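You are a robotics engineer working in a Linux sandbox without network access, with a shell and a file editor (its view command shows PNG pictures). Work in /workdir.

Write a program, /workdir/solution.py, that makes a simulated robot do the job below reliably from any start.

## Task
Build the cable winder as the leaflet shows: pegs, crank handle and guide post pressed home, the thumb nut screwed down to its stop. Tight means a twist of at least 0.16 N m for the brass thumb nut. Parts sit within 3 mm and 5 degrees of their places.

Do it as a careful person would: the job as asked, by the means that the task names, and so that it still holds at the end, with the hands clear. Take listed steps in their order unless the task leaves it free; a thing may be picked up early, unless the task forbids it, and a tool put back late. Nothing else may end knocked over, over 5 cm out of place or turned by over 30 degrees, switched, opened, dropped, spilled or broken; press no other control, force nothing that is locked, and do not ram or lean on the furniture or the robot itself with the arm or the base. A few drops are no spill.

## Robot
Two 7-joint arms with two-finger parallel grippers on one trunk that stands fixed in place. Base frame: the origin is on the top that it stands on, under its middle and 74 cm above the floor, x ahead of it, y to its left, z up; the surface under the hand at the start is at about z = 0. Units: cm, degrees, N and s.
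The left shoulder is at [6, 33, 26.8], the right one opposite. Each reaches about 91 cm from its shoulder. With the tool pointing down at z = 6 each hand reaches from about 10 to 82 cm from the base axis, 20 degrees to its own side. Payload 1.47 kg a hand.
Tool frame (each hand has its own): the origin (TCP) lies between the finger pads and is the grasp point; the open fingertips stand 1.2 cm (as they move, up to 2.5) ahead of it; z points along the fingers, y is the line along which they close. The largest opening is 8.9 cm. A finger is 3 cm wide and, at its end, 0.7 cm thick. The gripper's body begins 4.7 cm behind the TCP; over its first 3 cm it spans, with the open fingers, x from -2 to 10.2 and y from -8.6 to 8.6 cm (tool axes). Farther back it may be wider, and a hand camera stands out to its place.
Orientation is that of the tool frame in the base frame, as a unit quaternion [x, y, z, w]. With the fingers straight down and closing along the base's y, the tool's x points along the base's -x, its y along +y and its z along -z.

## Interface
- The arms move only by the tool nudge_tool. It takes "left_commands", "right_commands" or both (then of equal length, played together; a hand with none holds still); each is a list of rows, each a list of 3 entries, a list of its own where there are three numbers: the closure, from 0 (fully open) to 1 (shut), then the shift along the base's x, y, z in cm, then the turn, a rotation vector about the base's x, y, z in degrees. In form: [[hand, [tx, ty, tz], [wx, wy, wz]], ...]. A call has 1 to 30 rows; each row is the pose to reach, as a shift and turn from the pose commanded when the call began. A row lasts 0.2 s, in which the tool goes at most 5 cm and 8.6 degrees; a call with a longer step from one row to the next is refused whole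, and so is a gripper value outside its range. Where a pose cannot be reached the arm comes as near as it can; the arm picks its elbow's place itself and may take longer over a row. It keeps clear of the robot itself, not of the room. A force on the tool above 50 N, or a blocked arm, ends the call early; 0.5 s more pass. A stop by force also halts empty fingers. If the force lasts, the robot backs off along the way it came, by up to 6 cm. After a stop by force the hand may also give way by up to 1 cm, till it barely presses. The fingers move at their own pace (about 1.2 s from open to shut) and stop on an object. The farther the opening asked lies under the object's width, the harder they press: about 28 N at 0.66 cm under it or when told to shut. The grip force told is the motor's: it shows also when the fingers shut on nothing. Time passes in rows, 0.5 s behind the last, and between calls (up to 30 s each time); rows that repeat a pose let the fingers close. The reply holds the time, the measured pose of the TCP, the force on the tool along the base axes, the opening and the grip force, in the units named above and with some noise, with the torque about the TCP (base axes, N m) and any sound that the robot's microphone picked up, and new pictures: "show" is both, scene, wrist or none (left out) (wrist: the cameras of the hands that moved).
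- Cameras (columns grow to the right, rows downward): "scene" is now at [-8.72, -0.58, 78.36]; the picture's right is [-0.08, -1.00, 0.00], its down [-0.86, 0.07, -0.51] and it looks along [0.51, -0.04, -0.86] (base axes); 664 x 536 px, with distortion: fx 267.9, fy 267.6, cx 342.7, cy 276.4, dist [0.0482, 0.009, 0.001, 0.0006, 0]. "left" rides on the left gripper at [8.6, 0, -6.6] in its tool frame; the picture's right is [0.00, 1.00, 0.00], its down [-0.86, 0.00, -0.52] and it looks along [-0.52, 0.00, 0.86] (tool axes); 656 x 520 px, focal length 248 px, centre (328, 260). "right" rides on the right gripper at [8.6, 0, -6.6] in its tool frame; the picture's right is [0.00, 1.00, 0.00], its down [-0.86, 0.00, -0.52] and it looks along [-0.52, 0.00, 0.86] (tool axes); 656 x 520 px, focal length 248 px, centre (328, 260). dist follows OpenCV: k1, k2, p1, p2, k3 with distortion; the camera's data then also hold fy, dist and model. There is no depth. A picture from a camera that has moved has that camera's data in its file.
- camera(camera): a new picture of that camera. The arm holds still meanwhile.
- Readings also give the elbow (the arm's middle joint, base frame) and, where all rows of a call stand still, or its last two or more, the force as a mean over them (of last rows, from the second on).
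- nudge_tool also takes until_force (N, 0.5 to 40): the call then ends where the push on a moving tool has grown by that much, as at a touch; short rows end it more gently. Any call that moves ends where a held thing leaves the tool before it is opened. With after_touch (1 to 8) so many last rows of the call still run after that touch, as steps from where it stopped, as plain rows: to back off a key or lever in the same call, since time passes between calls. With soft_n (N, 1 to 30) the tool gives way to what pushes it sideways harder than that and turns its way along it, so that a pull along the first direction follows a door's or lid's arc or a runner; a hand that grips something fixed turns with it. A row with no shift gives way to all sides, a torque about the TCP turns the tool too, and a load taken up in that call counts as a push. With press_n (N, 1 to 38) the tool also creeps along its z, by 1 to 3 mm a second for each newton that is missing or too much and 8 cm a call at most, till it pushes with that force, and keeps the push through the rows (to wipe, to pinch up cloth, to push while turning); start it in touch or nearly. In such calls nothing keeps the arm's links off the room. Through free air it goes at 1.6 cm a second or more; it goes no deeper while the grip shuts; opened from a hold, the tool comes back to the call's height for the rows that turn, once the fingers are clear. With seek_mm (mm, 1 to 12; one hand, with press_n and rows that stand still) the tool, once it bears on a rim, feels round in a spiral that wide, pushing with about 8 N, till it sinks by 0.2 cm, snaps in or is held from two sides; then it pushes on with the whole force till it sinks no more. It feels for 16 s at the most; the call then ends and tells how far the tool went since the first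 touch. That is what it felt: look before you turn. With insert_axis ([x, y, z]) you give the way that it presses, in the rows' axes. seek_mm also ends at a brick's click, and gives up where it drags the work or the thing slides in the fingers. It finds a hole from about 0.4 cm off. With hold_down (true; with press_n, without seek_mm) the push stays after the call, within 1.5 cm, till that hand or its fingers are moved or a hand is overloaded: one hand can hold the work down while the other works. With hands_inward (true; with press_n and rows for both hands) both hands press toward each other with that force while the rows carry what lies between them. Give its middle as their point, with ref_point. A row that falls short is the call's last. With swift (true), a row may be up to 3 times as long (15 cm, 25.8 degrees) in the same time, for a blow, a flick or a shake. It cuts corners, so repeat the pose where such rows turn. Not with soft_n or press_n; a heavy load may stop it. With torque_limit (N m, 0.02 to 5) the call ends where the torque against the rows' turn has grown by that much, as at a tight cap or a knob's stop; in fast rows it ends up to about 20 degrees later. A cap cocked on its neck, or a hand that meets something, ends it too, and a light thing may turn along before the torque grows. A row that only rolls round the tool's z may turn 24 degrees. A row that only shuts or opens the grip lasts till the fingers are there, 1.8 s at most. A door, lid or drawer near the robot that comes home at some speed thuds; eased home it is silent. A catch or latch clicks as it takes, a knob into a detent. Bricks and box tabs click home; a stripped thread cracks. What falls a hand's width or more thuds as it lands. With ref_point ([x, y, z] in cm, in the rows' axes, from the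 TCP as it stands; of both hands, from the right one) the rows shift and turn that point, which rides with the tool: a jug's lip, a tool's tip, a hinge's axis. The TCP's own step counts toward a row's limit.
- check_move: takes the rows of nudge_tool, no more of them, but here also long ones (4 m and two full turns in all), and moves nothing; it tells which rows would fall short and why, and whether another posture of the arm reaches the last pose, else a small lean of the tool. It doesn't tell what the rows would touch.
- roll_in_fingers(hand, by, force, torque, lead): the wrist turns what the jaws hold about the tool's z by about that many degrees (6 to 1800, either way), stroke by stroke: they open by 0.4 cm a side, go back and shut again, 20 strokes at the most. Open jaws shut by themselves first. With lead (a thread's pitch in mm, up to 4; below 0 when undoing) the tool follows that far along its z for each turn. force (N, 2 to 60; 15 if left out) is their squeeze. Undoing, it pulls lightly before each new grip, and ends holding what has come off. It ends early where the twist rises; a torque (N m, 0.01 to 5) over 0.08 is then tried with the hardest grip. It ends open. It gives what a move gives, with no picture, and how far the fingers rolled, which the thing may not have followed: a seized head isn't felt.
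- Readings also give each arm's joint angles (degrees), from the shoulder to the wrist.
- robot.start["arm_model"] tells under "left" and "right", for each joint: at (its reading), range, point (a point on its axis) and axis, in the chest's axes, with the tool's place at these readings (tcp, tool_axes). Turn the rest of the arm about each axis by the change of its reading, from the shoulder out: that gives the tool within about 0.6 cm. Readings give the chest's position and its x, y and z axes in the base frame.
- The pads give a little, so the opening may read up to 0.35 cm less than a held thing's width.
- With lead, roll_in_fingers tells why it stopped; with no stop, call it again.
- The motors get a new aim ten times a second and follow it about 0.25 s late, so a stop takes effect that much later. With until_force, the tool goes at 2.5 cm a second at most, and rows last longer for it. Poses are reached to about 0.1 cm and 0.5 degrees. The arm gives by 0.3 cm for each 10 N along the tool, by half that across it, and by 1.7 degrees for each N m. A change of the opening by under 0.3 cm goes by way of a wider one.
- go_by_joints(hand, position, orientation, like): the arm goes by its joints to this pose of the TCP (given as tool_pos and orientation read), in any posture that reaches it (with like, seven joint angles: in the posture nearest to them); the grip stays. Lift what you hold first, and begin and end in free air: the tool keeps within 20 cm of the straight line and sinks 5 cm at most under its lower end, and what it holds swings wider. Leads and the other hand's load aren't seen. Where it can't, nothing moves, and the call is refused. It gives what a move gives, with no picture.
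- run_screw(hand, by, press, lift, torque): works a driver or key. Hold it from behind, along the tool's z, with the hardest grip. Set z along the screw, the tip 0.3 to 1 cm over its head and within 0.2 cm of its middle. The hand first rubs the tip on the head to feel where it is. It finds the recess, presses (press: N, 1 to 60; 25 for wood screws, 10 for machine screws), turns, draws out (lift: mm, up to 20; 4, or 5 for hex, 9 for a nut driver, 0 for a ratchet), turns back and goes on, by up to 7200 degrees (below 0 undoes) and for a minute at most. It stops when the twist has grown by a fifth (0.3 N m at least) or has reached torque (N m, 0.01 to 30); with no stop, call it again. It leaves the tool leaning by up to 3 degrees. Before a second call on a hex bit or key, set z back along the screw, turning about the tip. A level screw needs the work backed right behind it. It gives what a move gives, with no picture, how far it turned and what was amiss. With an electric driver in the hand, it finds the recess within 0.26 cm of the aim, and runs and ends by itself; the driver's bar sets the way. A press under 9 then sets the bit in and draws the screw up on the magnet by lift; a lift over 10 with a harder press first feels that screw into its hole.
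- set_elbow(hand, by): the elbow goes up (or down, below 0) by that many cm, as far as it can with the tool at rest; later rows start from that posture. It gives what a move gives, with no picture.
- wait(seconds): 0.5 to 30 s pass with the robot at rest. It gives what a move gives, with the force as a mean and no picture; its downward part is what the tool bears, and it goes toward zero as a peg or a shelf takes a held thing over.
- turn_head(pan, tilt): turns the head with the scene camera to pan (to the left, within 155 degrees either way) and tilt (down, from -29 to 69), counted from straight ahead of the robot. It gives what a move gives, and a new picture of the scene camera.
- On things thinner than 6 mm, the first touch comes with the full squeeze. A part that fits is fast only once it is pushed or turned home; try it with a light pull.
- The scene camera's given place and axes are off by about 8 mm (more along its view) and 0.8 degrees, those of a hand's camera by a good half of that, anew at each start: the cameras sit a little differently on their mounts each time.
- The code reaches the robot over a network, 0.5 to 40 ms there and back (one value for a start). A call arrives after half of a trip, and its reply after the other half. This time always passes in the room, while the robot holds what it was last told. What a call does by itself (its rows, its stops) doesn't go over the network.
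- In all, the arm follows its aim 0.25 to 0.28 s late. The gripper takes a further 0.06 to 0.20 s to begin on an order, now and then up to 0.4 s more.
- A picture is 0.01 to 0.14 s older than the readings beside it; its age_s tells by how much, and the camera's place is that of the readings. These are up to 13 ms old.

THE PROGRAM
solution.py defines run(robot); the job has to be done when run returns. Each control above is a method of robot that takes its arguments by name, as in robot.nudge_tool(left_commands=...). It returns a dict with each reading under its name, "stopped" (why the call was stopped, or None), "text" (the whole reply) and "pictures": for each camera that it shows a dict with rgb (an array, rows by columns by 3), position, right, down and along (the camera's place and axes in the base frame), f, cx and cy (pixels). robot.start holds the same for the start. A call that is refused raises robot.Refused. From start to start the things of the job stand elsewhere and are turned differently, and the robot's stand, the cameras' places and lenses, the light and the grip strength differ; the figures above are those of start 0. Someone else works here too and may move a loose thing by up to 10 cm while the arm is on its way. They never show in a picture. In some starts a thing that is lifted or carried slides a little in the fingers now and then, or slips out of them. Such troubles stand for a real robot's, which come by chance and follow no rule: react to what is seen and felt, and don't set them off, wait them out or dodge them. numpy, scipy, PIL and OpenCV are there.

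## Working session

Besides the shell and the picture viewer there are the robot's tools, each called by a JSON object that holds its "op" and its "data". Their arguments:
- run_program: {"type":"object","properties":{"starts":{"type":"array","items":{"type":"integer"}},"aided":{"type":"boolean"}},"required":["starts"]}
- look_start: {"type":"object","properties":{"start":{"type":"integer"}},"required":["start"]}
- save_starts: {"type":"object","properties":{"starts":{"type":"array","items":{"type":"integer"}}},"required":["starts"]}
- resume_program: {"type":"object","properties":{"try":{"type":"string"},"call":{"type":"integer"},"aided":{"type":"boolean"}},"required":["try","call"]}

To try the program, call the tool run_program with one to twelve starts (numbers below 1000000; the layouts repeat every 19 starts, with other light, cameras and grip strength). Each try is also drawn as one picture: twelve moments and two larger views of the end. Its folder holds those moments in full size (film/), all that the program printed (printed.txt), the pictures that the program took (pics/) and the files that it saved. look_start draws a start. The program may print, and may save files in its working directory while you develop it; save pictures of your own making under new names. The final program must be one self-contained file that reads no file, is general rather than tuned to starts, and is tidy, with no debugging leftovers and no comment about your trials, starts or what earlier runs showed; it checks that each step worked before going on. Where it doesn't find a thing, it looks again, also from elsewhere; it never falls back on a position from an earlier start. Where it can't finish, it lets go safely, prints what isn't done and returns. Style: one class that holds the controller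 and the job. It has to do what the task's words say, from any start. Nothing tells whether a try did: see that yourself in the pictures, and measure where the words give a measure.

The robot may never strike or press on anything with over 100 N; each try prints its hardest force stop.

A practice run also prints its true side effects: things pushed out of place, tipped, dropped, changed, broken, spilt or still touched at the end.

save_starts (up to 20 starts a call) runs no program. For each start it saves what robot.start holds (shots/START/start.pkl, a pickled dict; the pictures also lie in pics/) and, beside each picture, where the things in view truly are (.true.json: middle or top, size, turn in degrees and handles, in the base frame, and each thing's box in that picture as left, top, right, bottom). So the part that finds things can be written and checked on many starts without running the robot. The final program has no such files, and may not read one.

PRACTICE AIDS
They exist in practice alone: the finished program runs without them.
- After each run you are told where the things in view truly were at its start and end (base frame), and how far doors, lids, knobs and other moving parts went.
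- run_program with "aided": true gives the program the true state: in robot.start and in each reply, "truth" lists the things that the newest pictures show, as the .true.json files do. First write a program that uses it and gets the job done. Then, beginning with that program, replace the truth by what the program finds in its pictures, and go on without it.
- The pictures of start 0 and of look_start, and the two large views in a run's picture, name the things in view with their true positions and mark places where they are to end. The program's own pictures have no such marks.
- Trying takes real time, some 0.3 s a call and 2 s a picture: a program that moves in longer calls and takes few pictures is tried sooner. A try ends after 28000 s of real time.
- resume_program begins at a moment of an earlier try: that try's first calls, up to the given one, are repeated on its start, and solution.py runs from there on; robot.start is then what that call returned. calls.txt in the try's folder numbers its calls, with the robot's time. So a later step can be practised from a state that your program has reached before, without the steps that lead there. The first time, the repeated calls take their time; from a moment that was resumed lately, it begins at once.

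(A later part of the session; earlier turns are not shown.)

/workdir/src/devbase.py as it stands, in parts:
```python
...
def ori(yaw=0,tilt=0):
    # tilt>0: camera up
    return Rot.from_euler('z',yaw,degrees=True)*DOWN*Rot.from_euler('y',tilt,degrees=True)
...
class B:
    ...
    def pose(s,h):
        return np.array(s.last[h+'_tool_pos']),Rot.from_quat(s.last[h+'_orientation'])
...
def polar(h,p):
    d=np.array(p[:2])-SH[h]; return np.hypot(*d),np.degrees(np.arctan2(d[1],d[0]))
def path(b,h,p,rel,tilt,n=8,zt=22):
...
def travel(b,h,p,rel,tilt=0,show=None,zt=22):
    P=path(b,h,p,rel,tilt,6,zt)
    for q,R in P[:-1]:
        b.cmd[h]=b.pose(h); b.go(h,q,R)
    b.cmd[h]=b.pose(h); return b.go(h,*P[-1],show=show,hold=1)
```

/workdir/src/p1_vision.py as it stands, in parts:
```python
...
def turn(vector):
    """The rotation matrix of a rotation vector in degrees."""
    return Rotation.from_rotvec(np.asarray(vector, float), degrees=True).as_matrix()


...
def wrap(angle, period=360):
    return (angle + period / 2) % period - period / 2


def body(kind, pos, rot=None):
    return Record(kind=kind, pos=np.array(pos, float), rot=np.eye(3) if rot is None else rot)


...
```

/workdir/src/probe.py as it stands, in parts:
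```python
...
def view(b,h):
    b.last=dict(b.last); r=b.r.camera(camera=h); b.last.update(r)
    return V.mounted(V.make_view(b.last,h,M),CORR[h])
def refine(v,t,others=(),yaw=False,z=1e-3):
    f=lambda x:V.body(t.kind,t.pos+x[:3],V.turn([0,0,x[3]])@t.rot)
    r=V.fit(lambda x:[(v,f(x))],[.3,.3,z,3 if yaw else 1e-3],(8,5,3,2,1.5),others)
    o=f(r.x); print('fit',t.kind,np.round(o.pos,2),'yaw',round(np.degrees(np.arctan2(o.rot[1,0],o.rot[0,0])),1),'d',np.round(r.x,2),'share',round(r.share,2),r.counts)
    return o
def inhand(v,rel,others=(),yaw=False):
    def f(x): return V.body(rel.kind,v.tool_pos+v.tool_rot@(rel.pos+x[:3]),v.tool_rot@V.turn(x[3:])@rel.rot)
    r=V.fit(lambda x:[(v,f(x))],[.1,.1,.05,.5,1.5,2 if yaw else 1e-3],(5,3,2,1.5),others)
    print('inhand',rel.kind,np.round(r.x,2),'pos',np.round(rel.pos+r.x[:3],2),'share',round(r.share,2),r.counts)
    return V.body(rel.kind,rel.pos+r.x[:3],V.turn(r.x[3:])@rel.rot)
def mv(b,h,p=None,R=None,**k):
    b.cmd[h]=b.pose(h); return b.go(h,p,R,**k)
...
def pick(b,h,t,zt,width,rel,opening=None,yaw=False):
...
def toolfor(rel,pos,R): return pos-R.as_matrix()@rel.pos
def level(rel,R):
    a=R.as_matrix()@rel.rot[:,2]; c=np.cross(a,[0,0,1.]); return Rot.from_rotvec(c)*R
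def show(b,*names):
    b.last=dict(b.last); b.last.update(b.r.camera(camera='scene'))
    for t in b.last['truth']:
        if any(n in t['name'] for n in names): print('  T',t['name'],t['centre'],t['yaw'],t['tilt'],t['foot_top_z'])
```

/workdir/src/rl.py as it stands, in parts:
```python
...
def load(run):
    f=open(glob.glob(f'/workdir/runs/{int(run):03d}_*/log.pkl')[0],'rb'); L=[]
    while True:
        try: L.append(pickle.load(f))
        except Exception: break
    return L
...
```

```bash
cd /workdir; cut -c1-190 runs/007_start0/printed.txt | sed 's/stopped in row \([0-9]*\).*/STOP \1/' | sed -n 1,215p | grep -v '^\([0-9]*\) right \[.* 1[0-9]\.[0-9 ]*\] \[' 
```

```text
1 right [ 35.06 -52.64  29.82] [34.89, -52.7, 29.8] F [-0.4, -0.9, -0.5] T [-0.01, 0.0, -0.01] w 3.19 0.0  
2 right [ 38.88 -46.23  27.66] [39.11, -46.15, 27.56] F [0.0, 1.3, 0.5] T [0.01, -0.01, 0.02] w 3.19 0.2  
3 right [ 41.28 -39.09  25.49] [41.2, -39.02, 25.56] F [0.1, 0.0, 0.3] T [0.03, 0.01, 0.01] w 3.19 0.0  
4 right [ 42.14 -31.54  23.33] [42.15, -31.64, 23.26] F [0.0, 0.0, -0.2] T [-0.03, 0.01, -0.01] w 3.19 0.0  
5 right [ 41.38 -23.89  21.16] [41.34, -24.01, 21.24] F [-0.4, -0.3, 0.5] T [-0.02, -0.01, 0.02] w 3.19 0.0  
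fit peg [ 38.96 -16.47   0.  ] yaw -0.0 d [-0.04  0.03  0.   -0.  ] share 0.88 [94]
9 right [ 38.96 -16.47   8.9 ] [38.96, -16.56, 8.92] F [-0.7, -0.3, 1.1] T [0.01, 0.0, -0.03] w 3.19 0.0  
10 right [ 38.96 -16.47   8.9 ] [38.96, -16.44, 8.81] F [-0.9, -0.1, -0.4] T [0.0, -0.02, 0.02] w 3.19 0.1  
11 right [ 38.96 -16.47   4.9 ] [38.89, -16.39, 4.9] F [0.6, -0.2, 0.2] T [0.0, 0.01, 0.01] w 3.19 0.0  
12 right [ 38.96 -16.47   4.9 ] [38.99, -16.49, 4.93] F [-1.3, 0.2, 0.7] T [0.01, 0.02, -0.03] w 3.19 0.1  
13 right [ 38.96 -16.47   4.9 ] [38.99, -16.51, 4.92] F [-0.1, 0.7, -0.2] T [0.0, 0.0, 0.01] w 3.19 0.0  
14 right [ 38.96 -16.47   4.9 ] [38.98, -16.4, 4.82] F [-0.6, 0.0, 0.0] T [0.03, -0.01, 0.03] w 3.19 0.1  
15 right [ 38.96 -16.47   4.9 ] [38.86, -16.47, 4.91] F [-1.0, -0.6, -0.1] T [0.04, 0.0, 0.03] w 3.19 0.0  
16 right [ 38.86 -16.47   4.91] [38.87, -16.48, 5.03] F [-0.8, 0.3, 0.7] T [0.0, 0.0, -0.03] w 1.43 19.0  
expected [ 0.06 -0.02  5.03]
17 right [ 38.87 -16.48   8.03] [38.81, -16.54, 8.03] F [1.0, -0.8, 0.0] T [0.0, 0.0, 0.02] w 1.43 18.7  
inhand peg [-0.03 -0.01 -0.   -0.34 -0.19 -0.  ] pos [ 0.03 -0.02  5.03] share 0.83 [94]
rel 159.71269651377625
inhand peg [ 0.03  0.01  0.   -0.16  0.09 -0.  ] pos [ 0.06 -0.01  5.03] share 0.87 [94]
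fit blue [33.49 -2.1   3.  ] yaw 69.9 d [-0.05  0.02 -0.   -0.12] share 0.83 [235]
28 right [34.5   0.62  9.72] [34.5, 0.61, 9.93] F [-0.4, 0.2, 0.5] T [0.0, -0.01, 0.0] w 1.43 18.3  
29 right [34.5   0.62  9.72] [34.49, 0.58, 9.76] F [-0.8, 0.7, 0.8] T [0.0, 0.0, -0.01] w 1.43 18.7  
inhand peg [-0.01  0.01 -0.   -0.09  0.08 -0.  ] pos [ 0.05 -0.01  5.03] share 0.88 [94]
fit blue [33.51 -2.13  3.  ] yaw 69.9 d [ 0.01 -0.03 -0.    0.05] share 0.81 [193]
31 right [34.5   0.62  9.62] [34.49, 0.51, 9.64] F [0.9, -0.4, -0.2] T [0.03, -0.01, -0.02] w 1.43 19.0  
32 right [34.5   0.62  9.52] [34.49, 0.49, 9.54] F [0.3, -0.2, -0.6] T [-0.05, 0.02, 0.02] w 1.43 19.3  
33 right [34.5   0.62  9.42] [34.6, 0.49, 9.43] F [-0.3, 0.7, 0.2] T [-0.02, 0.01, 0.01] w 1.43 18.4  
34 right [34.5   0.62  9.32] [34.58, 0.47, 9.33] F [0.6, -0.2, 0.0] T [-0.01, 0.0, 0.02] w 1.43 18.9  
35 right [34.5   0.62  9.22] [34.51, 0.5, 9.22] F [0.9, -0.2, 0.0] T [0.01, 0.02, 0.01] w 1.43 18.6  
36 right [34.5   0.62  9.12] [34.51, 0.52, 9.14] F [-0.3, -0.1, 0.5] T [0.01, -0.02, 0.01] w 1.43 18.6  
37 right [34.5   0.62  9.02] [34.5, 0.54, 9.06] F [0.0, 0.6, 0.4] T [0.06, 0.0, -0.01] w 1.43 19.0  
38 right [34.5   0.62  8.92] [34.53, 0.54, 8.98] F [-0.2, -0.4, 2.3] T [-0.02, -0.03, 0.01] w 1.43 18.9  
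39 right [34.5   0.62  8.82] [34.53, 0.53, 8.94] F [0.6, 0.3, 2.4] T [-0.02, 0.05, -0.01] w 1.43 18.6  
40 right [34.5   0.62  8.72] [34.53, 0.51, 8.82] F [0.4, -0.3, 2.8] T [0.0, 0.01, 0.02] w 1.43 18.7  
41 right [34.5   0.62  8.62] [34.55, 0.52, 8.76] F [-0.8, 0.0, 4.3] T [-0.03, 0.03, 0.01] w 1.43 18.6  
42 right [34.5   0.62  8.52] [34.55, 0.52, 8.75] F [-0.6, -0.8, 4.1] T [-0.05, 0.02, -0.01] w 1.43 19.0  
43 right [34.5   0.62  8.42] [34.56, 0.5, 8.66] F [-1.4, -1.7, 6.1] T [-0.06, 0.08, -0.03] w 1.43 19.1  
44 right [34.5   0.62  8.32] [34.55, 0.5, 8.63] F [-0.7, -2.2, 7.1] T [-0.1, 0.02, 0.04] w 1.43 19.5  
45 right [34.5   0.62  8.22] [34.56, 0.52, 8.55] F [-0.3, -2.3, 8.4] T [-0.04, 0.04, -0.01] w 1.43 18.4  
46 right [34.5   0.62  8.12] [34.61, 0.51, 8.54] F [-1.5, -2.9, 8.2] T [-0.06, 0.03, 0.01] w 1.43 18.5  
47 right [34.5   0.62  8.02] [34.59, 0.53, 8.34] F [-0.4, -2.6, 7.3] T [-0.07, 0.03, 0.01] w 1.43 18.7  
48 right [34.5   0.62  7.92] [34.62, 0.54, 8.23] F [-0.2, -2.6, 6.4] T [-0.12, 0.01, -0.03] w 1.43 18.7  heard: snap
49 right [34.5   0.62  7.82] [34.59, 0.52, 8.17] F [-1.2, -1.4, 7.1] T [-0.07, -0.02, 0.01] w 1.43 18.8  
50 right [34.5   0.62  7.72] [34.59, 0.52, 8.14] F [0.4, -0.9, 8.1] T [-0.05, 0.02, 0.04] w 1.43 18.8  
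51 right [34.5   0.62  7.62] [34.6, 0.52, 8.13] F [-0.3, -2.1, 10.4] T [-0.11, 0.06, 0.01] w 1.43 18.7  
52 right [34.5   0.62  7.52] [34.66, 0.55, 8.13] F [-1.7, -1.5, 10.6] T [-0.09, 0.03, 0.01] w 1.43 18.5  
inhand peg [-0.02  0.02  0.   -0.03 -0.76 -0.  ] pos [0.04 0.01 5.03] share 0.76 [94]
54 right [34.66  0.55  8.63] [34.61, 0.53, 8.18] F [1.8, 1.5, 0.4] T [0.08, -0.11, 0.03] w 1.43 17.8  
55 right [34.61  0.53  8.18] [34.52, 0.49, 8.07] F [0.5, 0.7, 0.1] T [-0.03, -0.02, 0.02] w 2.64 0.0  
  T winder foot [32.9, -4.5, 5.8] -105.0 0 [0.0, 11.6]
  T blue disc [33.5, -2.2, 4.6] 69.0 0 [3.0, 6.2]
  T winding peg [15.9, -20.3, 2.7] 177.0 0 [0.0, 5.3]
  T winding peg [34.6, 0.6, 5.9] 48.0 0 [3.2, 8.5]
  T winding peg [21.9, -21.5, 2.7] -85.0 0 [0.0, 5.3]
  T winding peg [19.5, -30.3, 2.7] 29.0 0 [0.0, 5.3]
  T peg block [31.5, -24.5, 0.9] -90.0 0 [0.0, 1.8]
fit peg [ 21.88 -21.49   0.  ] yaw -0.0 d [-0.02  0.01  0.   -0.  ] share 0.94 [95]
66 right [ 21.88 -21.49   8.9 ] [21.92, -21.62, 9.08] F [-0.5, -0.5, 0.1] T [-0.01, 0.03, -0.03] w 3.16 0.1  
67 right [ 21.88 -21.49   8.9 ] [21.85, -21.44, 8.83] F [-0.4, 0.0, 0.0] T [0.01, 0.0, 0.02] w 3.16 0.1  
68 right [ 21.88 -21.49   4.9 ] [21.96, -21.5, 4.93] F [1.0, -0.2, -0.6] T [0.01, -0.01, 0.02] w 3.16 0.0  
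69 right [ 21.88 -21.49   4.9 ] [21.94, -21.5, 4.93] F [-0.1, -0.3, -0.6] T [0.01, 0.02, -0.03] w 3.16 0.1  
70 right [ 21.88 -21.49   4.9 ] [21.85, -21.48, 4.91] F [-0.3, -0.2, 0.2] T [-0.01, -0.02, 0.01] w 3.16 0.0  
71 right [ 21.88 -21.49   4.9 ] [21.84, -21.49, 4.78] F [-0.5, 0.1, 0.7] T [0.01, -0.01, 0.0] w 3.16 0.1  
72 right [ 21.88 -21.49   4.9 ] [21.92, -21.38, 5.02] F [0.1, -0.3, 0.5] T [0.05, 0.0, 0.01] w 3.16 0.0  
73 right [ 21.92 -21.38   5.02] [21.92, -21.41, 5.0] F [-0.6, -0.6, 0.4] T [0.01, 0.0, 0.07] w 1.41 19.8  
expected [-0.07 -0.02  5.  ]
74 right [ 21.92 -21.41   8.  ] [21.93, -21.36, 7.82] F [-0.5, 0.3, 0.5] T [0.02, 0.0, -0.02] w 1.41 19.7  
inhand peg [-0.02  0.03 -0.   -0.09 -0.16  0.  ] pos [-0.09  0.01  5.  ] share 0.8 [95]
rel 252.4272847571325
inhand peg [ 0.05  0.01  0.02 -0.02 -0.79  0.  ] pos [-0.04  0.02  5.02] share 0.82 [95]
fit blue [33.55 -2.2   3.  ] yaw 68.7 d [ 0.06 -0.09 -0.   -1.16] share 0.73 [221]
85 right [30.72 -1.09  9.71] [30.59, -1.1, 9.63] F [0.0, 0.2, 1.3] T [-0.02, 0.03, -0.03] w 1.36 19.9  
86 right [30.72 -1.09  9.71] [30.7, -1.01, 9.72] F [-0.4, -0.3, -0.8] T [0.0, -0.02, -0.01] w 1.36 20.0  
inhand peg [ 0.01 -0.01  0.   -0.04  0.08 -0.  ] pos [-0.03  0.02  5.02] share 0.6 [95]
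fit blue [33.55 -2.14  3.  ] yaw 67.9 d [-0.    0.05 -0.   -0.82] share 0.56 [207]
88 right [30.72 -1.09  9.61] [30.79, -1.02, 9.72] F [0.6, 0.2, 0.3] T [-0.01, 0.02, -0.03] w 1.36 19.4  
89 right [30.72 -1.09  9.51] [30.8, -0.92, 9.62] F [-0.4, 0.1, -0.1] T [0.01, -0.04, -0.04] w 1.36 19.5  
90 right [30.72 -1.09  9.41] [30.81, -0.94, 9.52] F [0.2, 0.0, -0.3] T [-0.03, 0.02, 0.03] w 1.36 19.5  
91 right [30.72 -1.09  9.31] [30.8, -0.94, 9.42] F [-0.5, 0.2, -0.7] T [0.0, -0.01, 0.0] w 1.36 19.5  
92 right [30.72 -1.09  9.21] [30.8, -0.91, 9.29] F [-0.1, 0.7, -0.4] T [0.0, 0.01, -0.01] w 1.36 19.8  
93 right [30.72 -1.09  9.11] [30.82, -0.9, 9.25] F [-1.1, -0.5, 2.3] T [0.01, -0.05, -0.01] w 1.36 19.6  
94 right [30.72 -1.09  9.01] [30.84, -0.92, 9.24] F [0.5, -0.5, 2.9] T [-0.02, -0.02, -0.02] w 1.36 19.4  
95 right [30.72 -1.09  8.91] [30.87, -0.88, 9.22] F [-0.5, -0.1, 4.3] T [0.02, -0.02, -0.01] w 1.36 20.3  
96 right [30.72 -1.09  8.81] [30.88, -0.87, 9.2] F [-0.3, 0.1, 6.6] T [0.02, 0.0, 0.02] w 1.36 19.4  
97 right [30.72 -1.09  8.71] [30.89, -0.84, 9.19] F [0.3, -0.1, 9.5] T [-0.05, -0.05, -0.04] w 1.36 19.5  
98 right [30.72 -1.09  8.61] [30.9, -0.76, 9.18] F [-0.2, -1.6, 9.6] T [-0.02, -0.01, -0.01] w 1.36 19.9  
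99 right [30.72 -1.09  8.51] [30.91, -0.75, 9.17] F [0.0, -1.1, 11.4] T [0.0, -0.01, 0.01] w 1.36 19.5  
100 right [30.72 -1.09  8.41] [30.94, -0.7, 9.18] F [-0.5, 0.0, 12.9] T [-0.02, 0.01, 0.01] w 1.36 20.0  
101 right [30.72 -1.09  8.31] [30.98, -0.68, 9.17] F [-1.4, -0.2, 14.9] T [0.01, 0.02, 0.03] w 1.36 19.6  
102 right [30.72 -1.09  8.21] [31.0, -0.65, 9.17] F [0.2, -0.9, 16.6] T [-0.01, -0.03, -0.01] w 1.36 19.9  
103 right [30.72 -1.09  8.11] [31.04, -0.57, 9.08] F [-1.8, -0.2, 17.6] T [0.02, 0.06, -0.01] w 1.36 20.4  
104 right [30.72 -1.09  8.01] [31.05, -0.57, 9.04] F [-1.1, -0.6, 17.2] T [0.02, -0.03, 0.0] w 1.36 19.8  
105 right [30.72 -1.09  7.91] [31.07, -0.57, 9.01] F [-1.0, -0.2, 18.7] T [0.03, 0.0, 0.0] w 1.36 19.8  
106 right [30.72 -1.09  7.81] [31.06, -0.55, 8.89] F [-0.6, 0.8, 17.1] T [0.04, -0.01, -0.01] w 1.36 19.7  
107 right [30.72 -1.09  7.71] [31.05, -0.52, 8.73] F [-0.5, 0.1, 16.9] T [0.01, -0.01, 0.03] w 1.36 19.5  
108 right [30.72 -1.09  7.61] [31.04, -0.55, 8.72] F [-0.6, 1.0, 18.2] T [0.02, -0.01, 0.01] w 1.36 19.9  
109 right [30.72 -1.09  7.51] [31.05, -0.5, 8.62] F [-0.8, 0.1, 18.0] T [0.02, 0.0, -0.03] w 1.36 19.8  
inhand peg [ 0.01  0.03  0.   -0.09 -0.51 -0.  ] pos [-0.04  0.06  5.02] share 0.42 [82]
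111 right [31.05 -0.5   9.12] [30.9, -0.67, 8.63] F [0.8, 0.1, 9.7] T [0.09, -0.06, -0.01] w 1.36 19.9  
112 right [30.9  -0.67  8.63] [30.87, -0.7, 8.67] F [-0.6, 0.1, -0.2] T [-0.01, 0.01, 0.03] w 2.61 0.0  
  T winder foot [32.9, -4.5, 5.8] -105.0 0 [0.0, 11.6]
  T blue disc [33.6, -2.2, 4.6] 65.0 0 [3.0, 6.2]
  T winding peg [15.9, -20.3, 2.7] 177.0 0 [0.0, 5.3]
  T winding peg [34.8, 0.6, 5.9] 44.0 0 [3.2, 8.5]
  T winding peg [30.5, -1.1, 6.8] 171.0 8 [4.0, 9.5]
  T winding peg [19.5, -30.3, 2.7] 29.0 0 [0.0, 5.3]
  T peg block [31.5, -24.5, 0.9] -90.0 0 [0.0, 1.8]
fit peg [ 15.91 -20.33   0.  ] yaw -0.0 d [ 0.01 -0.03  0.   -0.  ] share 0.93 [96]
123 right [ 15.91 -20.33   8.9 ] [16.0, -20.33, 8.9] F [-0.2, 0.7, -0.1] T [-0.02, -0.01, -0.04] w 3.2 0.1  
124 right [ 15.91 -20.33   8.9 ] [16.0, -20.34, 8.9] F [-0.4, -0.4, -0.4] T [0.02, 0.02, -0.03] w 3.2 0.0  
125 right [ 15.91 -20.33   4.9 ] [16.02, -20.15, 6.17] F [0.3, -0.3, -0.1] T [-0.01, -0.04, 0.0] w 3.2 0.1  right hand out of reach, approached as far as the arm can: row 4 (row 4: joint 2, 
126 right [ 15.91 -20.33   4.9 ] [16.1, -20.16, 6.03] F [0.5, -0.1, 0.5] T [0.01, -0.02, 0.02] w 3.13 0.0  right hand out of reach, approached as far as the arm can: row 1 (row 1: joint 2, 4
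127 right [ 15.91 -20.33   4.9 ] [16.11, -20.15, 5.93] F [0.5, 0.7, 0.1] T [0.01, -0.03, 0.02] w 3.19 0.1  right hand out of reach, approached as far as the arm can: row 1 (row 1: joint 2, 4
128 right [ 15.91 -20.33   4.9 ] [16.11, -20.06, 5.84] F [0.8, -0.4, 0.3] T [-0.03, -0.03, 0.03] w 3.11 0.1  right hand out of reach, approached as far as the arm can: row 1 (row 1: joint 2,
129 right [ 15.91 -20.33   4.9 ] [16.11, -20.07, 5.85] F [-0.1, 0.4, -0.6] T [-0.01, -0.02, -0.01] w 3.2 0.0  right hand out of reach, approached as far as the arm can: row 1 (row 1: joint 2
130 right [ 16.11 -20.07   5.85] [16.12, -20.13, 5.83] F [-0.5, -0.9, 0.3] T [0.02, -0.01, 0.0] w 1.39 20.6  
expected [-0.14 -0.22  5.83]
131 right [ 16.12 -20.13   8.83] [16.06, -20.04, 9.02] F [-0.4, 0.4, -0.6] T [-0.01, 0.02, 0.0] w 1.39 19.7  
inhand peg [-0.03  0.14 -0.    0.37 -0.29 -0.  ] pos [-0.16 -0.08  5.83] share 0.61 [87]
rel 157.91716279876584
inhand peg [-0.01  0.03  0.    0.51 -0.15 -0.  ] pos [-0.18 -0.05  5.83] share 0.7 [94]
fit blue [33.6  -2.14  3.  ] yaw 65.1 d [ 0.05  0.06 -0.   -3.66] share 0.86 [211]
inhand peg [-0.01  0.04 -0.   -0.05 -0.11 -0.  ] pos [-0.19 -0.01  5.83] share 0.56 [92]
fit blue [33.58 -2.13  3.  ] yaw 64.9 d [-0.02  0.01 -0.   -0.11] share 0.8 [200]
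145 right [32.37 -4.69  8.82] [32.4, -4.8, 9.68] F [-0.7, 0.1, -0.9] T [-0.02, -0.02, -0.01] w 1.39 20.1 STOP 8
146 right [32.4  -4.8   9.68] [32.5, -4.7, 8.94] F [-1.9, -0.8, 11.5] T [0.0, 0.08, 0.03] w 1.38 19.7  heard: snap
inhand peg [-0.   -0.03 -0.   -0.02  0.21  0.  ] pos [-0.18 -0.08  5.82] share 0.52 [93]
148 right [32.5  -4.7   9.44] [32.51, -4.72, 8.97] F [-0.6, 2.0, 2.2] T [0.11, 0.0, 0.02] w 1.38 19.9  
149 right [32.51 -4.72  8.97] [32.5, -4.82, 8.88] F [0.8, 0.5, -0.3] T [0.03, 0.0, -0.01] w 2.59 0.1  
  T winder foot [32.9, -4.5, 5.8] -105.0 0 [0.0, 11.6]
  T blue disc [33.6, -2.1, 4.6] 68.0 0 [3.0, 6.2]
  T winding peg [32.5, -4.9, 5.9] 149.0 2 [3.2, 8.5]
  T winding peg [34.7, 0.7, 5.9] 47.0 0 [3.2, 8.5]
  T winding peg [19.5, -7.4, 0.7] 118.0 90 [-0.3, 1.7]
  T winding peg [19.5, -30.3, 2.7] 29.0 0 [0.0, 5.3]
  T peg block [31.5, -24.5, 0.9] -90.0 0 [0.0, 1.8]
fit peg [ 19.53 -30.25   0.  ] yaw -0.0 d [ 0.03  0.05  0.   -0.  ] share 0.94 [92]
160 right [ 19.53 -30.25   8.9 ] [19.61, -30.25, 10.05] F [0.7, -0.1, -1.1] T [-0.03, 0.0, -0.04] w 3.2 0.1  right hand out of reach, approached as far as the arm can: row 1 (row 1: joint 2,
161 right [ 19.53 -30.25   8.9 ] [19.73, -30.27, 9.85] F [0.8, -0.7, 0.0] T [-0.03, 0.03, -0.01] w 3.2 0.0  right hand out of reach, approached as far as the arm can: row 1 (row 1: joint 2, 
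162 right [ 19.53 -30.25   4.9 ] [19.79, -30.21, 9.6] F [0.0, -0.1, -1.2] T [0.0, 0.01, 0.03] w 3.2 0.1  right hand out of reach, approached as far as the arm can: row 1 (row 1: joint 2, 4 a
163 right [ 19.53 -30.25   4.9 ] [19.82, -30.2, 9.39] F [0.0, -0.7, -1.0] T [0.01, -0.03, 0.02] w 3.2 0.0  right hand out of reach, approached as far as the arm can: row 1 (row 1: joint 2, 4
164 right [ 19.53 -30.25   4.9 ] [19.92, -30.21, 9.19] F [1.0, 0.4, 0.1] T [-0.02, 0.0, 0.0] w 3.2 0.1  right hand out of reach, approached as far as the arm can: row 1 (row 1: joint 2, 4 at
165 right [ 19.53 -30.25   4.9 ] [20.07, -30.2, 8.98] F [-0.4, 0.3, 1.2] T [0.02, -0.02, -0.03] w 3.2 0.1  right hand out of reach, approached as far as the arm can: row 1 (row 1: joint 2, 4
166 right [ 19.53 -30.25   4.9 ] [20.07, -30.13, 8.82] F [-0.6, -0.3, -0.5] T [-0.01, 0.0, 0.04] w 3.2 0.1  right hand out of reach, approached as far as the arm can: row 1 (row 1: joint 2, 
167 right [ 20.07 -30.13   8.82] [20.07, -30.13, 8.82] F [0.0, -1.1, 0.8] T [0.0, 0.02, -0.02] w 0.6 0.1  
expected [-0.37  0.03  8.83]
inhand peg [-0.03 -0.08 -0.01 -0.04  0.38  0.  ] pos [-0.41 -0.05  8.82] share 0.19 [70]
rel 249.25072910146488
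inhand peg [ 0.03  0.03  0.01  0.06 -0.54 -0.  ] pos [-0.38 -0.02  8.83] share 0.36 [78]
fit blue [33.58 -2.1   3.  ] yaw 67.9 d [-0.02  0.04 -0.    2.83] share 0.93 [178]
inhand peg [-0.1  -0.04 -0.02 -0.05  1.16  0.  ] pos [-0.48 -0.06  8.81] share 0.26 [67]
fit blue [33.58 -2.1   3.  ] yaw 68.4 d [ 0.   -0.   -0.    0.47] share 0.91 [159]
```

View /workdir/runs/007_start0/film.png

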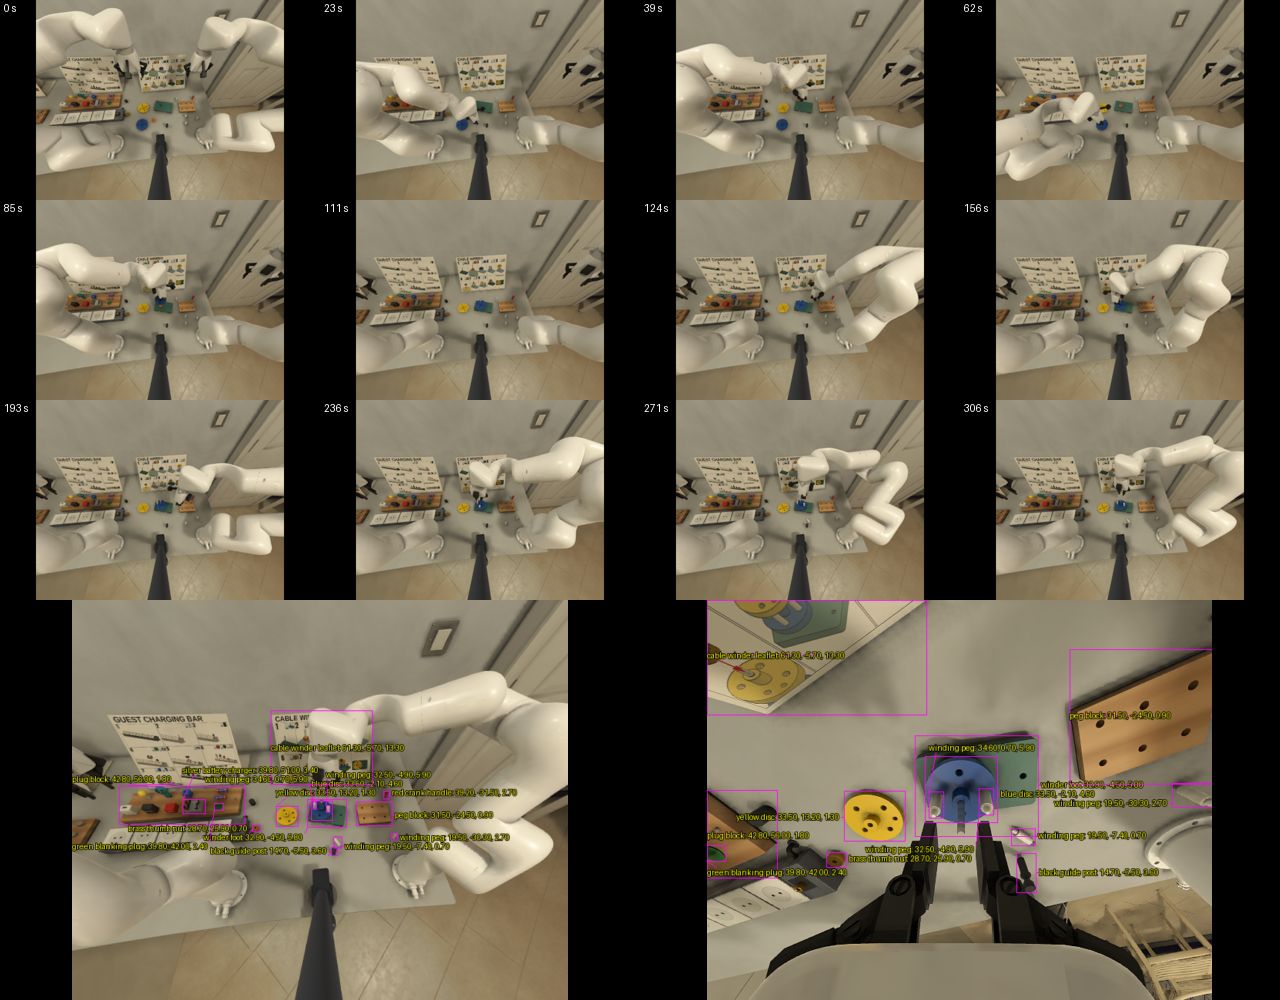

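```bash
cd /workdir; grep -E '^(125|162) ' runs/007_start0/printed.txt | cut -c90-500; python3 - <<'E'
import pickle,sys
sys.path.insert(0,'src')
d=pickle.load(open('shots/0/start.pkl','rb'))
print(d['arm_model']['right'])
print([k for k in d])
import rl
L=rl.load(7)
for i in (7,64,121,125,129,158,166): print(i,L[i][2]['right_joint angles'],L[i][2]['right_elbow'],L[i][2]['right_tool_pos'])
print(L[146][2].keys()); print(L[146][2]['text'])
E
```

```text
4, 0.0] w 3.2 0.1  right hand out of reach, approached as far as the arm can: row 4 (row 4: joint 2, 4 at its end (1 is at the shoulder); short by 0.3 cm and 0.0 degrees)
.03] w 3.2 0.1  right hand out of reach, approached as far as the arm can: row 1 (row 1: joint 2, 4 at its end (1 is at the shoulder); short by 0.8 cm and 0.0 degrees)
{'at': [73.6, -43.04, -42.53, 127.58, -27.56, 87.29, -138.84], 'range': [[-175.0, 175.0], [-116.0, 118.0], [-175.0, 175.0], [-3.0, 181.0], [-175.0, 175.0], [-95.0, 178.0], [-175.0, 175.0]], 'point': [[6.0, -33.0, 0.0], [6.0, -33.0, 0.0], [0.35, -52.19, 21.42], [4.55, -50.47, 24.06], [32.91, -30.44, 29.31], [32.91, -30.44, 29.31], [38.64, -25.44, 19.62]], 'axis': [[0.0, 0.0, 1.0], [-0.9593, 0.2824, 0.0], [-0.1928, -0.6548, 0.7308], [-0.5675, 0.682, 0.4614], [0.752, 0.6575, -0.047], [-0.6583, 0.7528, -0.0009], [0.0007, -0.0005, -1.0]], 'slides': [False, False, False, False, False, False, False], 'tcp': [38.65, -25.45, 4.64], 'tool_axes': [[-1.0, -0.0002, -0.0007], [-0.0002, 1.0, -0.0005], [0.0007, -0.0005, -1.0]]}
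['stopped', 'text', 'clock', 'left_tool_pos', 'left_orientation', 'left_wrist_force', 'left_wrist_torque', 'left_grip_width', 'left_grip_force', 'left_joint angles', 'left_elbow', 'right_tool_pos', 'right_orientation', 'right_wrist_force', 'right_wrist_torque', 'right_grip_width', 'right_grip_force', 'right_joint angles', 'right_elbow', 'chest position', 'chest axes', 'head pan, tilt', 'pictures', 'arm_model']
7 [35.9, -9.3, -9.5, 146.5, -2.0, 42.9, 1.6] [6.9, -33.46, 56.49] [39.05, -16.45, 11.93]
64 [43.4, -56.4, -9.4, 176.8, -9.1, 59.7, -37.9] [-8.99, -48.58, 47.32] [21.84, -21.51, 11.88]
121 [74.2, -78.5, -28.6, 181.0, -28.9, 77.6, -22.3] [0.85, -60.27, 37.11] [15.7, -20.42, 11.74]
125 [99.0, -115.8, -80.3, 181.2, -79.6, 115.9, 3.3] [15.27, -58.33, 14.88] [16.02, -20.15, 6.17]
129 [98.4, -115.1, -81.7, 181.2, -81.0, 115.3, 2.8] [15.35, -58.89, 14.98] [16.11, -20.07, 5.85]
158 [53.9, -105.2, -46.5, 180.4, -46.4, 105.0, 42.7] [-7.96, -58.92, 22.45] [19.39, -30.29, 11.89]
166 [58.9, -115.5, -65.6, 181.2, -64.1, 115.7, 49.2] [-4.42, -58.76, 16.37] [20.07, -30.13, 8.82]
dict_keys(['stopped', 'text', 'clock', 'left_tool_pos', 'left_orientation', 'left_wrist_force', 'left_mean force', 'left_wrist_torque', 'left_grip_width', 'left_grip_force', 'left_joint angles', 'left_elbow', 'right_tool_pos', 'right_orientation', 'right_wrist_force', 'right_mean force', 'right_wrist_torque', 'right_grip_width', 'right_grip_force', 'right_joint angles', 'right_elbow', "right joints allow a turn about the tool's z of", 'chest position', 'chest axes', 'head pan, tilt', 'heard', 'truth', 'pictures'])
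clock: 266.1
left_tool_pos: [29.9, 58.0, 32.08]
left_orientation: [0.92, 0.392, 0.004, -0.002]
left_wrist_force: [0.3, 0.8, 0.3]
left_mean force: [0.01, -0.18, -0.08]
left_wrist_torque: [-0.02, 0.01, -0.03]
left_grip_width: 3.59
left_grip_force: 0.1
left_joint angles: [-22.8, -28.1, -18.3, 126.8, -8.7, 79.6, 8.6]
left_elbow: [-3.19, 31.19, 54.98]
right_tool_pos: [32.5, -4.7, 8.94]
right_orientation: [0.824, 0.566, 0.006, 0.004]
right_wrist_force: [-1.9, -0.8, 11.5]
right_mean force: [-1.25, -0.52, 8.5]
right_wrist_torque: [0.0, 0.08, 0.03]
right_grip_width: 1.38
right_grip_force: 19.7
right_joint angles: [139.0, -70.9, -82.9, 138.5, -72.8, 80.4, 28.3]
right_elbow: [29.78, -47.3, 37.0]
right joints allow a turn about the tool's z of: [190.0, -200.0]
chest position: [-0.0, -0.01, 26.81]
chest axes: [[1.0, 0.0, 0.0001], [0.0, 1.0, 0.0], [-0.0001, 0.0, 1.0]]
head pan, tilt: [-4.6, 59.1]
heard: snap
```

```bash
cd /workdir; tail -2 runs/007_start0/calls.txt | cut -c1-200; cat >> src/probe.py <<'E'
def lower(b,h,p,R,hs=(1.2,.8,.5,.3,.15)):
    for z in hs:
        q,Q=b.pose(h); t=np.array(p)+[0,0,z]; t[:2]=q[:2]+.8*(t[:2]-q[:2])
        mv(b,h,t,R if z>.6 else Q,hold=1); print('    lateral',np.round((b.pose(h)[0]-p)[:2],2))
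E
cat > solution.py <<'E'
import sys; sys.path.insert(0,'/workdir/src')
from probe import *
def run(robot):
    b=B(robot); h='left'; b.g={'left':.6,'right':.7}
    travel(b,'right',[30,-58,32],180)
    r=b.r.set_elbow(hand='right',by=30); b.last=r; print(r['text'][-300:],r['right_elbow'],r['right_joint angles'])
    foot=V.body('foot',[33.54,-2.12,0],V.turn([0,0,-105]))
    blue=V.body('blue',[33.54,-2.12,3],V.turn([0,0,69]))
    pegs=[V.body('peg',[32.5,-4.9,3.2]),V.body('peg',[34.6,.7,3.2])]
    rel=pick(b,h,V.body('yellow',[33.5,13.2,0],V.turn([0,0,-67])),3.8,2.2,180,yaw=True)
    mv(b,h,d=[0,0,11])
    travel(b,h,[33.5,-2.1,17],180,zt=19)
    v=view(b,h); rel=inhand(v,rel,yaw=True)
    yel=V.body('yellow',v.tool_pos+v.tool_rot@rel.pos,v.tool_rot@rel.rot)
    blue=refine(v,blue,yaw=True,others=[foot,yel]+pegs); foot=refine(v,foot,yaw=True,others=[blue,yel]+pegs)
    R=ori(polar(h,foot.pos)[1]+180); m=R.as_matrix()@rel.rot
    by=np.degrees(np.arctan2(blue.rot[1,0],blue.rot[0,0]))
    R=Rot.from_euler('z',V.wrap(by-np.degrees(np.arctan2(m[1,0],m[0,0])),90),degrees=True)*R
    R=level(rel,R)
    lower(b,h,toolfor(rel,foot.pos+[0,0,11.6],R),R,(1,.5))
    v=view(b,h); rel=inhand(v,rel,yaw=True); m=R.as_matrix()@rel.rot
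    R=Rot.from_euler('z',V.wrap(by-np.degrees(np.arctan2(m[1,0],m[0,0])),90),degrees=True)*R
    for z in (11,10,9,8.4,8,7.6,7):
        if mv(b,h,toolfor(rel,foot.pos+[0,0,z],R),R,step=.25,until_force=4,hold=2)['stopped']: break
    mv(b,h,press_n=10,hold=5)
    view(b,h)
    mv(b,h,g=.6,hold=3)
    mv(b,h,d=[0,0,8],show='wrist')
    show(b,'ring','foot','blue','yellow','winding')
    rel=pick(b,h,V.body('nut',[28.7,25.9,0]),2.85,2.9,130)
    mv(b,h,d=[0,0,11])
    travel(b,h,[33.5,-2.1,17],180,zt=19)
    v=view(b,h); rel=inhand(v,rel)
    R=level(rel,ori(polar(h,foot.pos)[1]+180))
    lower(b,h,toolfor(rel,foot.pos+[0,0,11.6],R),R)
    view(b,h)
    mv(b,h,d=[0,0,-2],step=.1,until_force=3,hold=2)
    view(b,h); show(b,'nut')
E
```

```text
287 306.1 s nudge_tool
288 306.1 s camera
```

{"op": "resume_program", "data": {"try": "007_start0", "call": 288, "aided": true}}

```text
start 0: the program ran to its end; ended at 392 s after 86 calls; force stops 0; side effects: cw nut is still touched; picture: runs/008_start0/film.png
truly, at the start (base frame, cm): winder foot middle [32.9, -4.5, 5.8], turned -105.0 degrees; orange bearing ring middle [21.5, 5.0, 0.6], turned -130.0 degrees; blue disc middle [18.6, 13.9, 1.6], turned 94.0 degrees; yellow disc middle [33.5, 13.2, 1.3], turned -67.0 degrees; winding peg middle [15.9, -20.3, 2.7], turned 177.0 degrees; winding peg middle [39.0, -16.5, 2.7], turned 4.0 degrees; winding peg middle [21.9, -21.5, 2.7], turned -85.0 degrees; winding peg middle [19.5, -30.3, 2.7], turned 29.0 degrees; brass thumb nut middle [28.7, 25.9, 0.7], turned 137.0 degrees; red crank handle middle [39.2, -31.5, 2.7], turned 130.0 degrees; black guide post middle [14.7, -5.5, 3.6], turned 97.0 degrees; peg block middle [31.5, -24.5, 0.9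], turned -90.0 degrees; cable winder leaflet middle [61.3, -5.7, 13.3], turned -89.0 degrees; black fuse cap middle [41.5, 28.5, 1.3], turned 90.0 degrees; ceramic fuse middle [42.8, 35.5, 2.0], turned 90.0 degrees; light switch rocker middle [73.5, -47.0, 45.3], turned to 7.0 degrees (shut -7.0, open 7.0)
truly, at the end (base frame, cm): winder foot middle [32.9, -4.5, 5.8], turned -105.0 degrees; blue disc middle [33.5, -2.2, 4.6], turned 68.0 degrees; yellow disc middle [33.5, -2.1, 8.9], turned -112.0 degrees; winding peg middle [32.4, -4.9, 5.9], turned 147.0 degrees; winding peg middle [30.8, -1.0, 5.9], turned 177.0 degrees; winding peg middle [19.5, -30.3, 2.7], turned 29.0 degrees; brass thumb nut middle [33.5, -2.1, 11.7], turned 153.0 degrees; red crank handle middle [39.2, -31.5, 2.7], turned 130.0 degrees; black guide post middle [14.7, -5.5, 3.6], turned 97.0 degrees; peg block middle [31.5, -24.5, 0.9], turned -90.0 degrees; cable winder leaflet middle [61.3, -5.7, 13.3], turned -89.0 degrees; black fuse cap middle [41.5, 28.5, 1.3], turned 90.0 degrees; ceramic fuse middle [42.8, 35.5, 2.0], turned 90.0 degrees
truly, parts that move: light switch rocker turns from -7 (shut) to 7 (open) degrees: 7 at the start, 7 to 7 on the way, 7 at the end
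, 0.01] w 4.92 0.1  
65 left [28.64 25.92  2.85] [28.69, 25.81, 2.84] F [0.2, 0.0, -0.6] T [0.0, 0.04, 0.0] w 4.92 0.1  
66 left [28.69 25.81  2.84] [28.68, 25.85, 2.84] F [-1.2, -0.6, 0.3] T [0.0, 0.03, -0.03] w 2.94 27.8  
expected [-0.07 -0.01  2.84]
67 left [28.68 25.85  5.84] [28.76, 25.97, 5.88] F [0.7, 0.6, -1.0] T [0.0, 0.0, 0.01] w 2.94 27.3  
inhand nut [-0.03  0.02  0.01 -0.06  0.64  0.  ] pos [-0.1   0.01  2.85] share 0.95 [86]
69 left [28.76 25.97 16.88] [28.52, 26.17, 16.88] F [-0.3, 0.6, -0.3] T [-0.05, -0.01, -0.05] w 2.94 27.5  
70 left [30.95 22.56 17.23] [31.06, 22.35, 17.16] F [0.1, 0.6, -0.7] T [0.0, -0.02, -0.01] w 2.94 27.4  
71 left [32.84 18.4  17.59] [32.99, 18.33, 17.48] F [0.5, 0.3, -0.6] T [0.01, 0.0, -0.01] w 2.94 26.7  
72 left [34.11 13.76 17.94] [34.11, 13.71, 18.08] F [0.4, 0.7, -0.4] T [0.02, 0.01, 0.04] w 2.94 26.9  
73 left [34.68  8.73 18.29] [34.46, 8.72, 18.12] F [0.6, 0.0, -0.6] T [0.08, 0.02, 0.0] w 2.94 27.3  
74 left [34.5   3.41 18.65] [34.57, 3.42, 18.85] F [0.5, 0.1, 0.1] T [0.01, 0.02, -0.01] w 2.94 27.1  
75 left [33.5 -2.1 19. ] [33.42, -2.19, 18.89] F [0.6, 0.2, -1.5] T [0.0, 0.0, -0.01] w 2.94 27.5  
76 left [33.5 -2.1 17. ] [33.48, -1.92, 17.01] F [-0.8, -0.5, -1.2] T [-0.02, 0.06, -0.01] w 2.94 27.4  
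inhand nut [-0.   -0.01  0.02 -0.07  0.17  0.  ] pos [-0.11  0.    2.87] share 0.85 [86]
78 left [33.58 -2.15 15.67] [33.69, -2.14, 15.68] F [0.5, 0.4, -0.5] T [0.01, -0.02, 0.01] w 2.94 26.9  
    lateral [0.09 0.07]
79 left [33.62 -2.2  15.27] [33.61, -2.21, 15.36] F [-0.1, -0.1, -1.2] T [0.01, -0.01, -0.03] w 2.94 27.0  
    lateral [0.01 0.  ]
80 left [33.6  -2.21 14.97] [33.62, -2.19, 15.01] F [1.0, 0.2, 0.2] T [-0.03, -0.02, 0.02] w 2.94 26.7  
    lateral [0.02 0.02]
81 left [33.61 -2.21 14.77] [33.61, -2.31, 14.8] F [0.6, 1.1, -1.2] T [-0.05, -0.02, 0.02] w 2.94 27.3  
    lateral [ 0.01 -0.1 ]
82 left [33.6  -2.23 14.62] [33.65, -2.22, 14.56] F [-0.5, 0.2, -0.6] T [-0.01, -0.02, 0.05] w 2.94 27.4  
    lateral [ 0.05 -0.01]
84 left [33.65 -2.22 12.56] [33.65, -2.24, 13.82] F [-0.3, 0.2, -0.8] T [0.0, 0.0, 0.0] w 2.94 27.5 stopped in row 9 (left hand): the force on the tool changed by as much as was asked; the commanded pose now lies on the row's line, as far along as the tool got stopped in row 9 (left hand): the force on the tool changed by as much as was asked; the commanded pose now lies on the row's line, as far along as the tool got
  T brass thumb nut [33.5, -2.1, 11.7] 153.0 0 [11.0, 12.4]
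```

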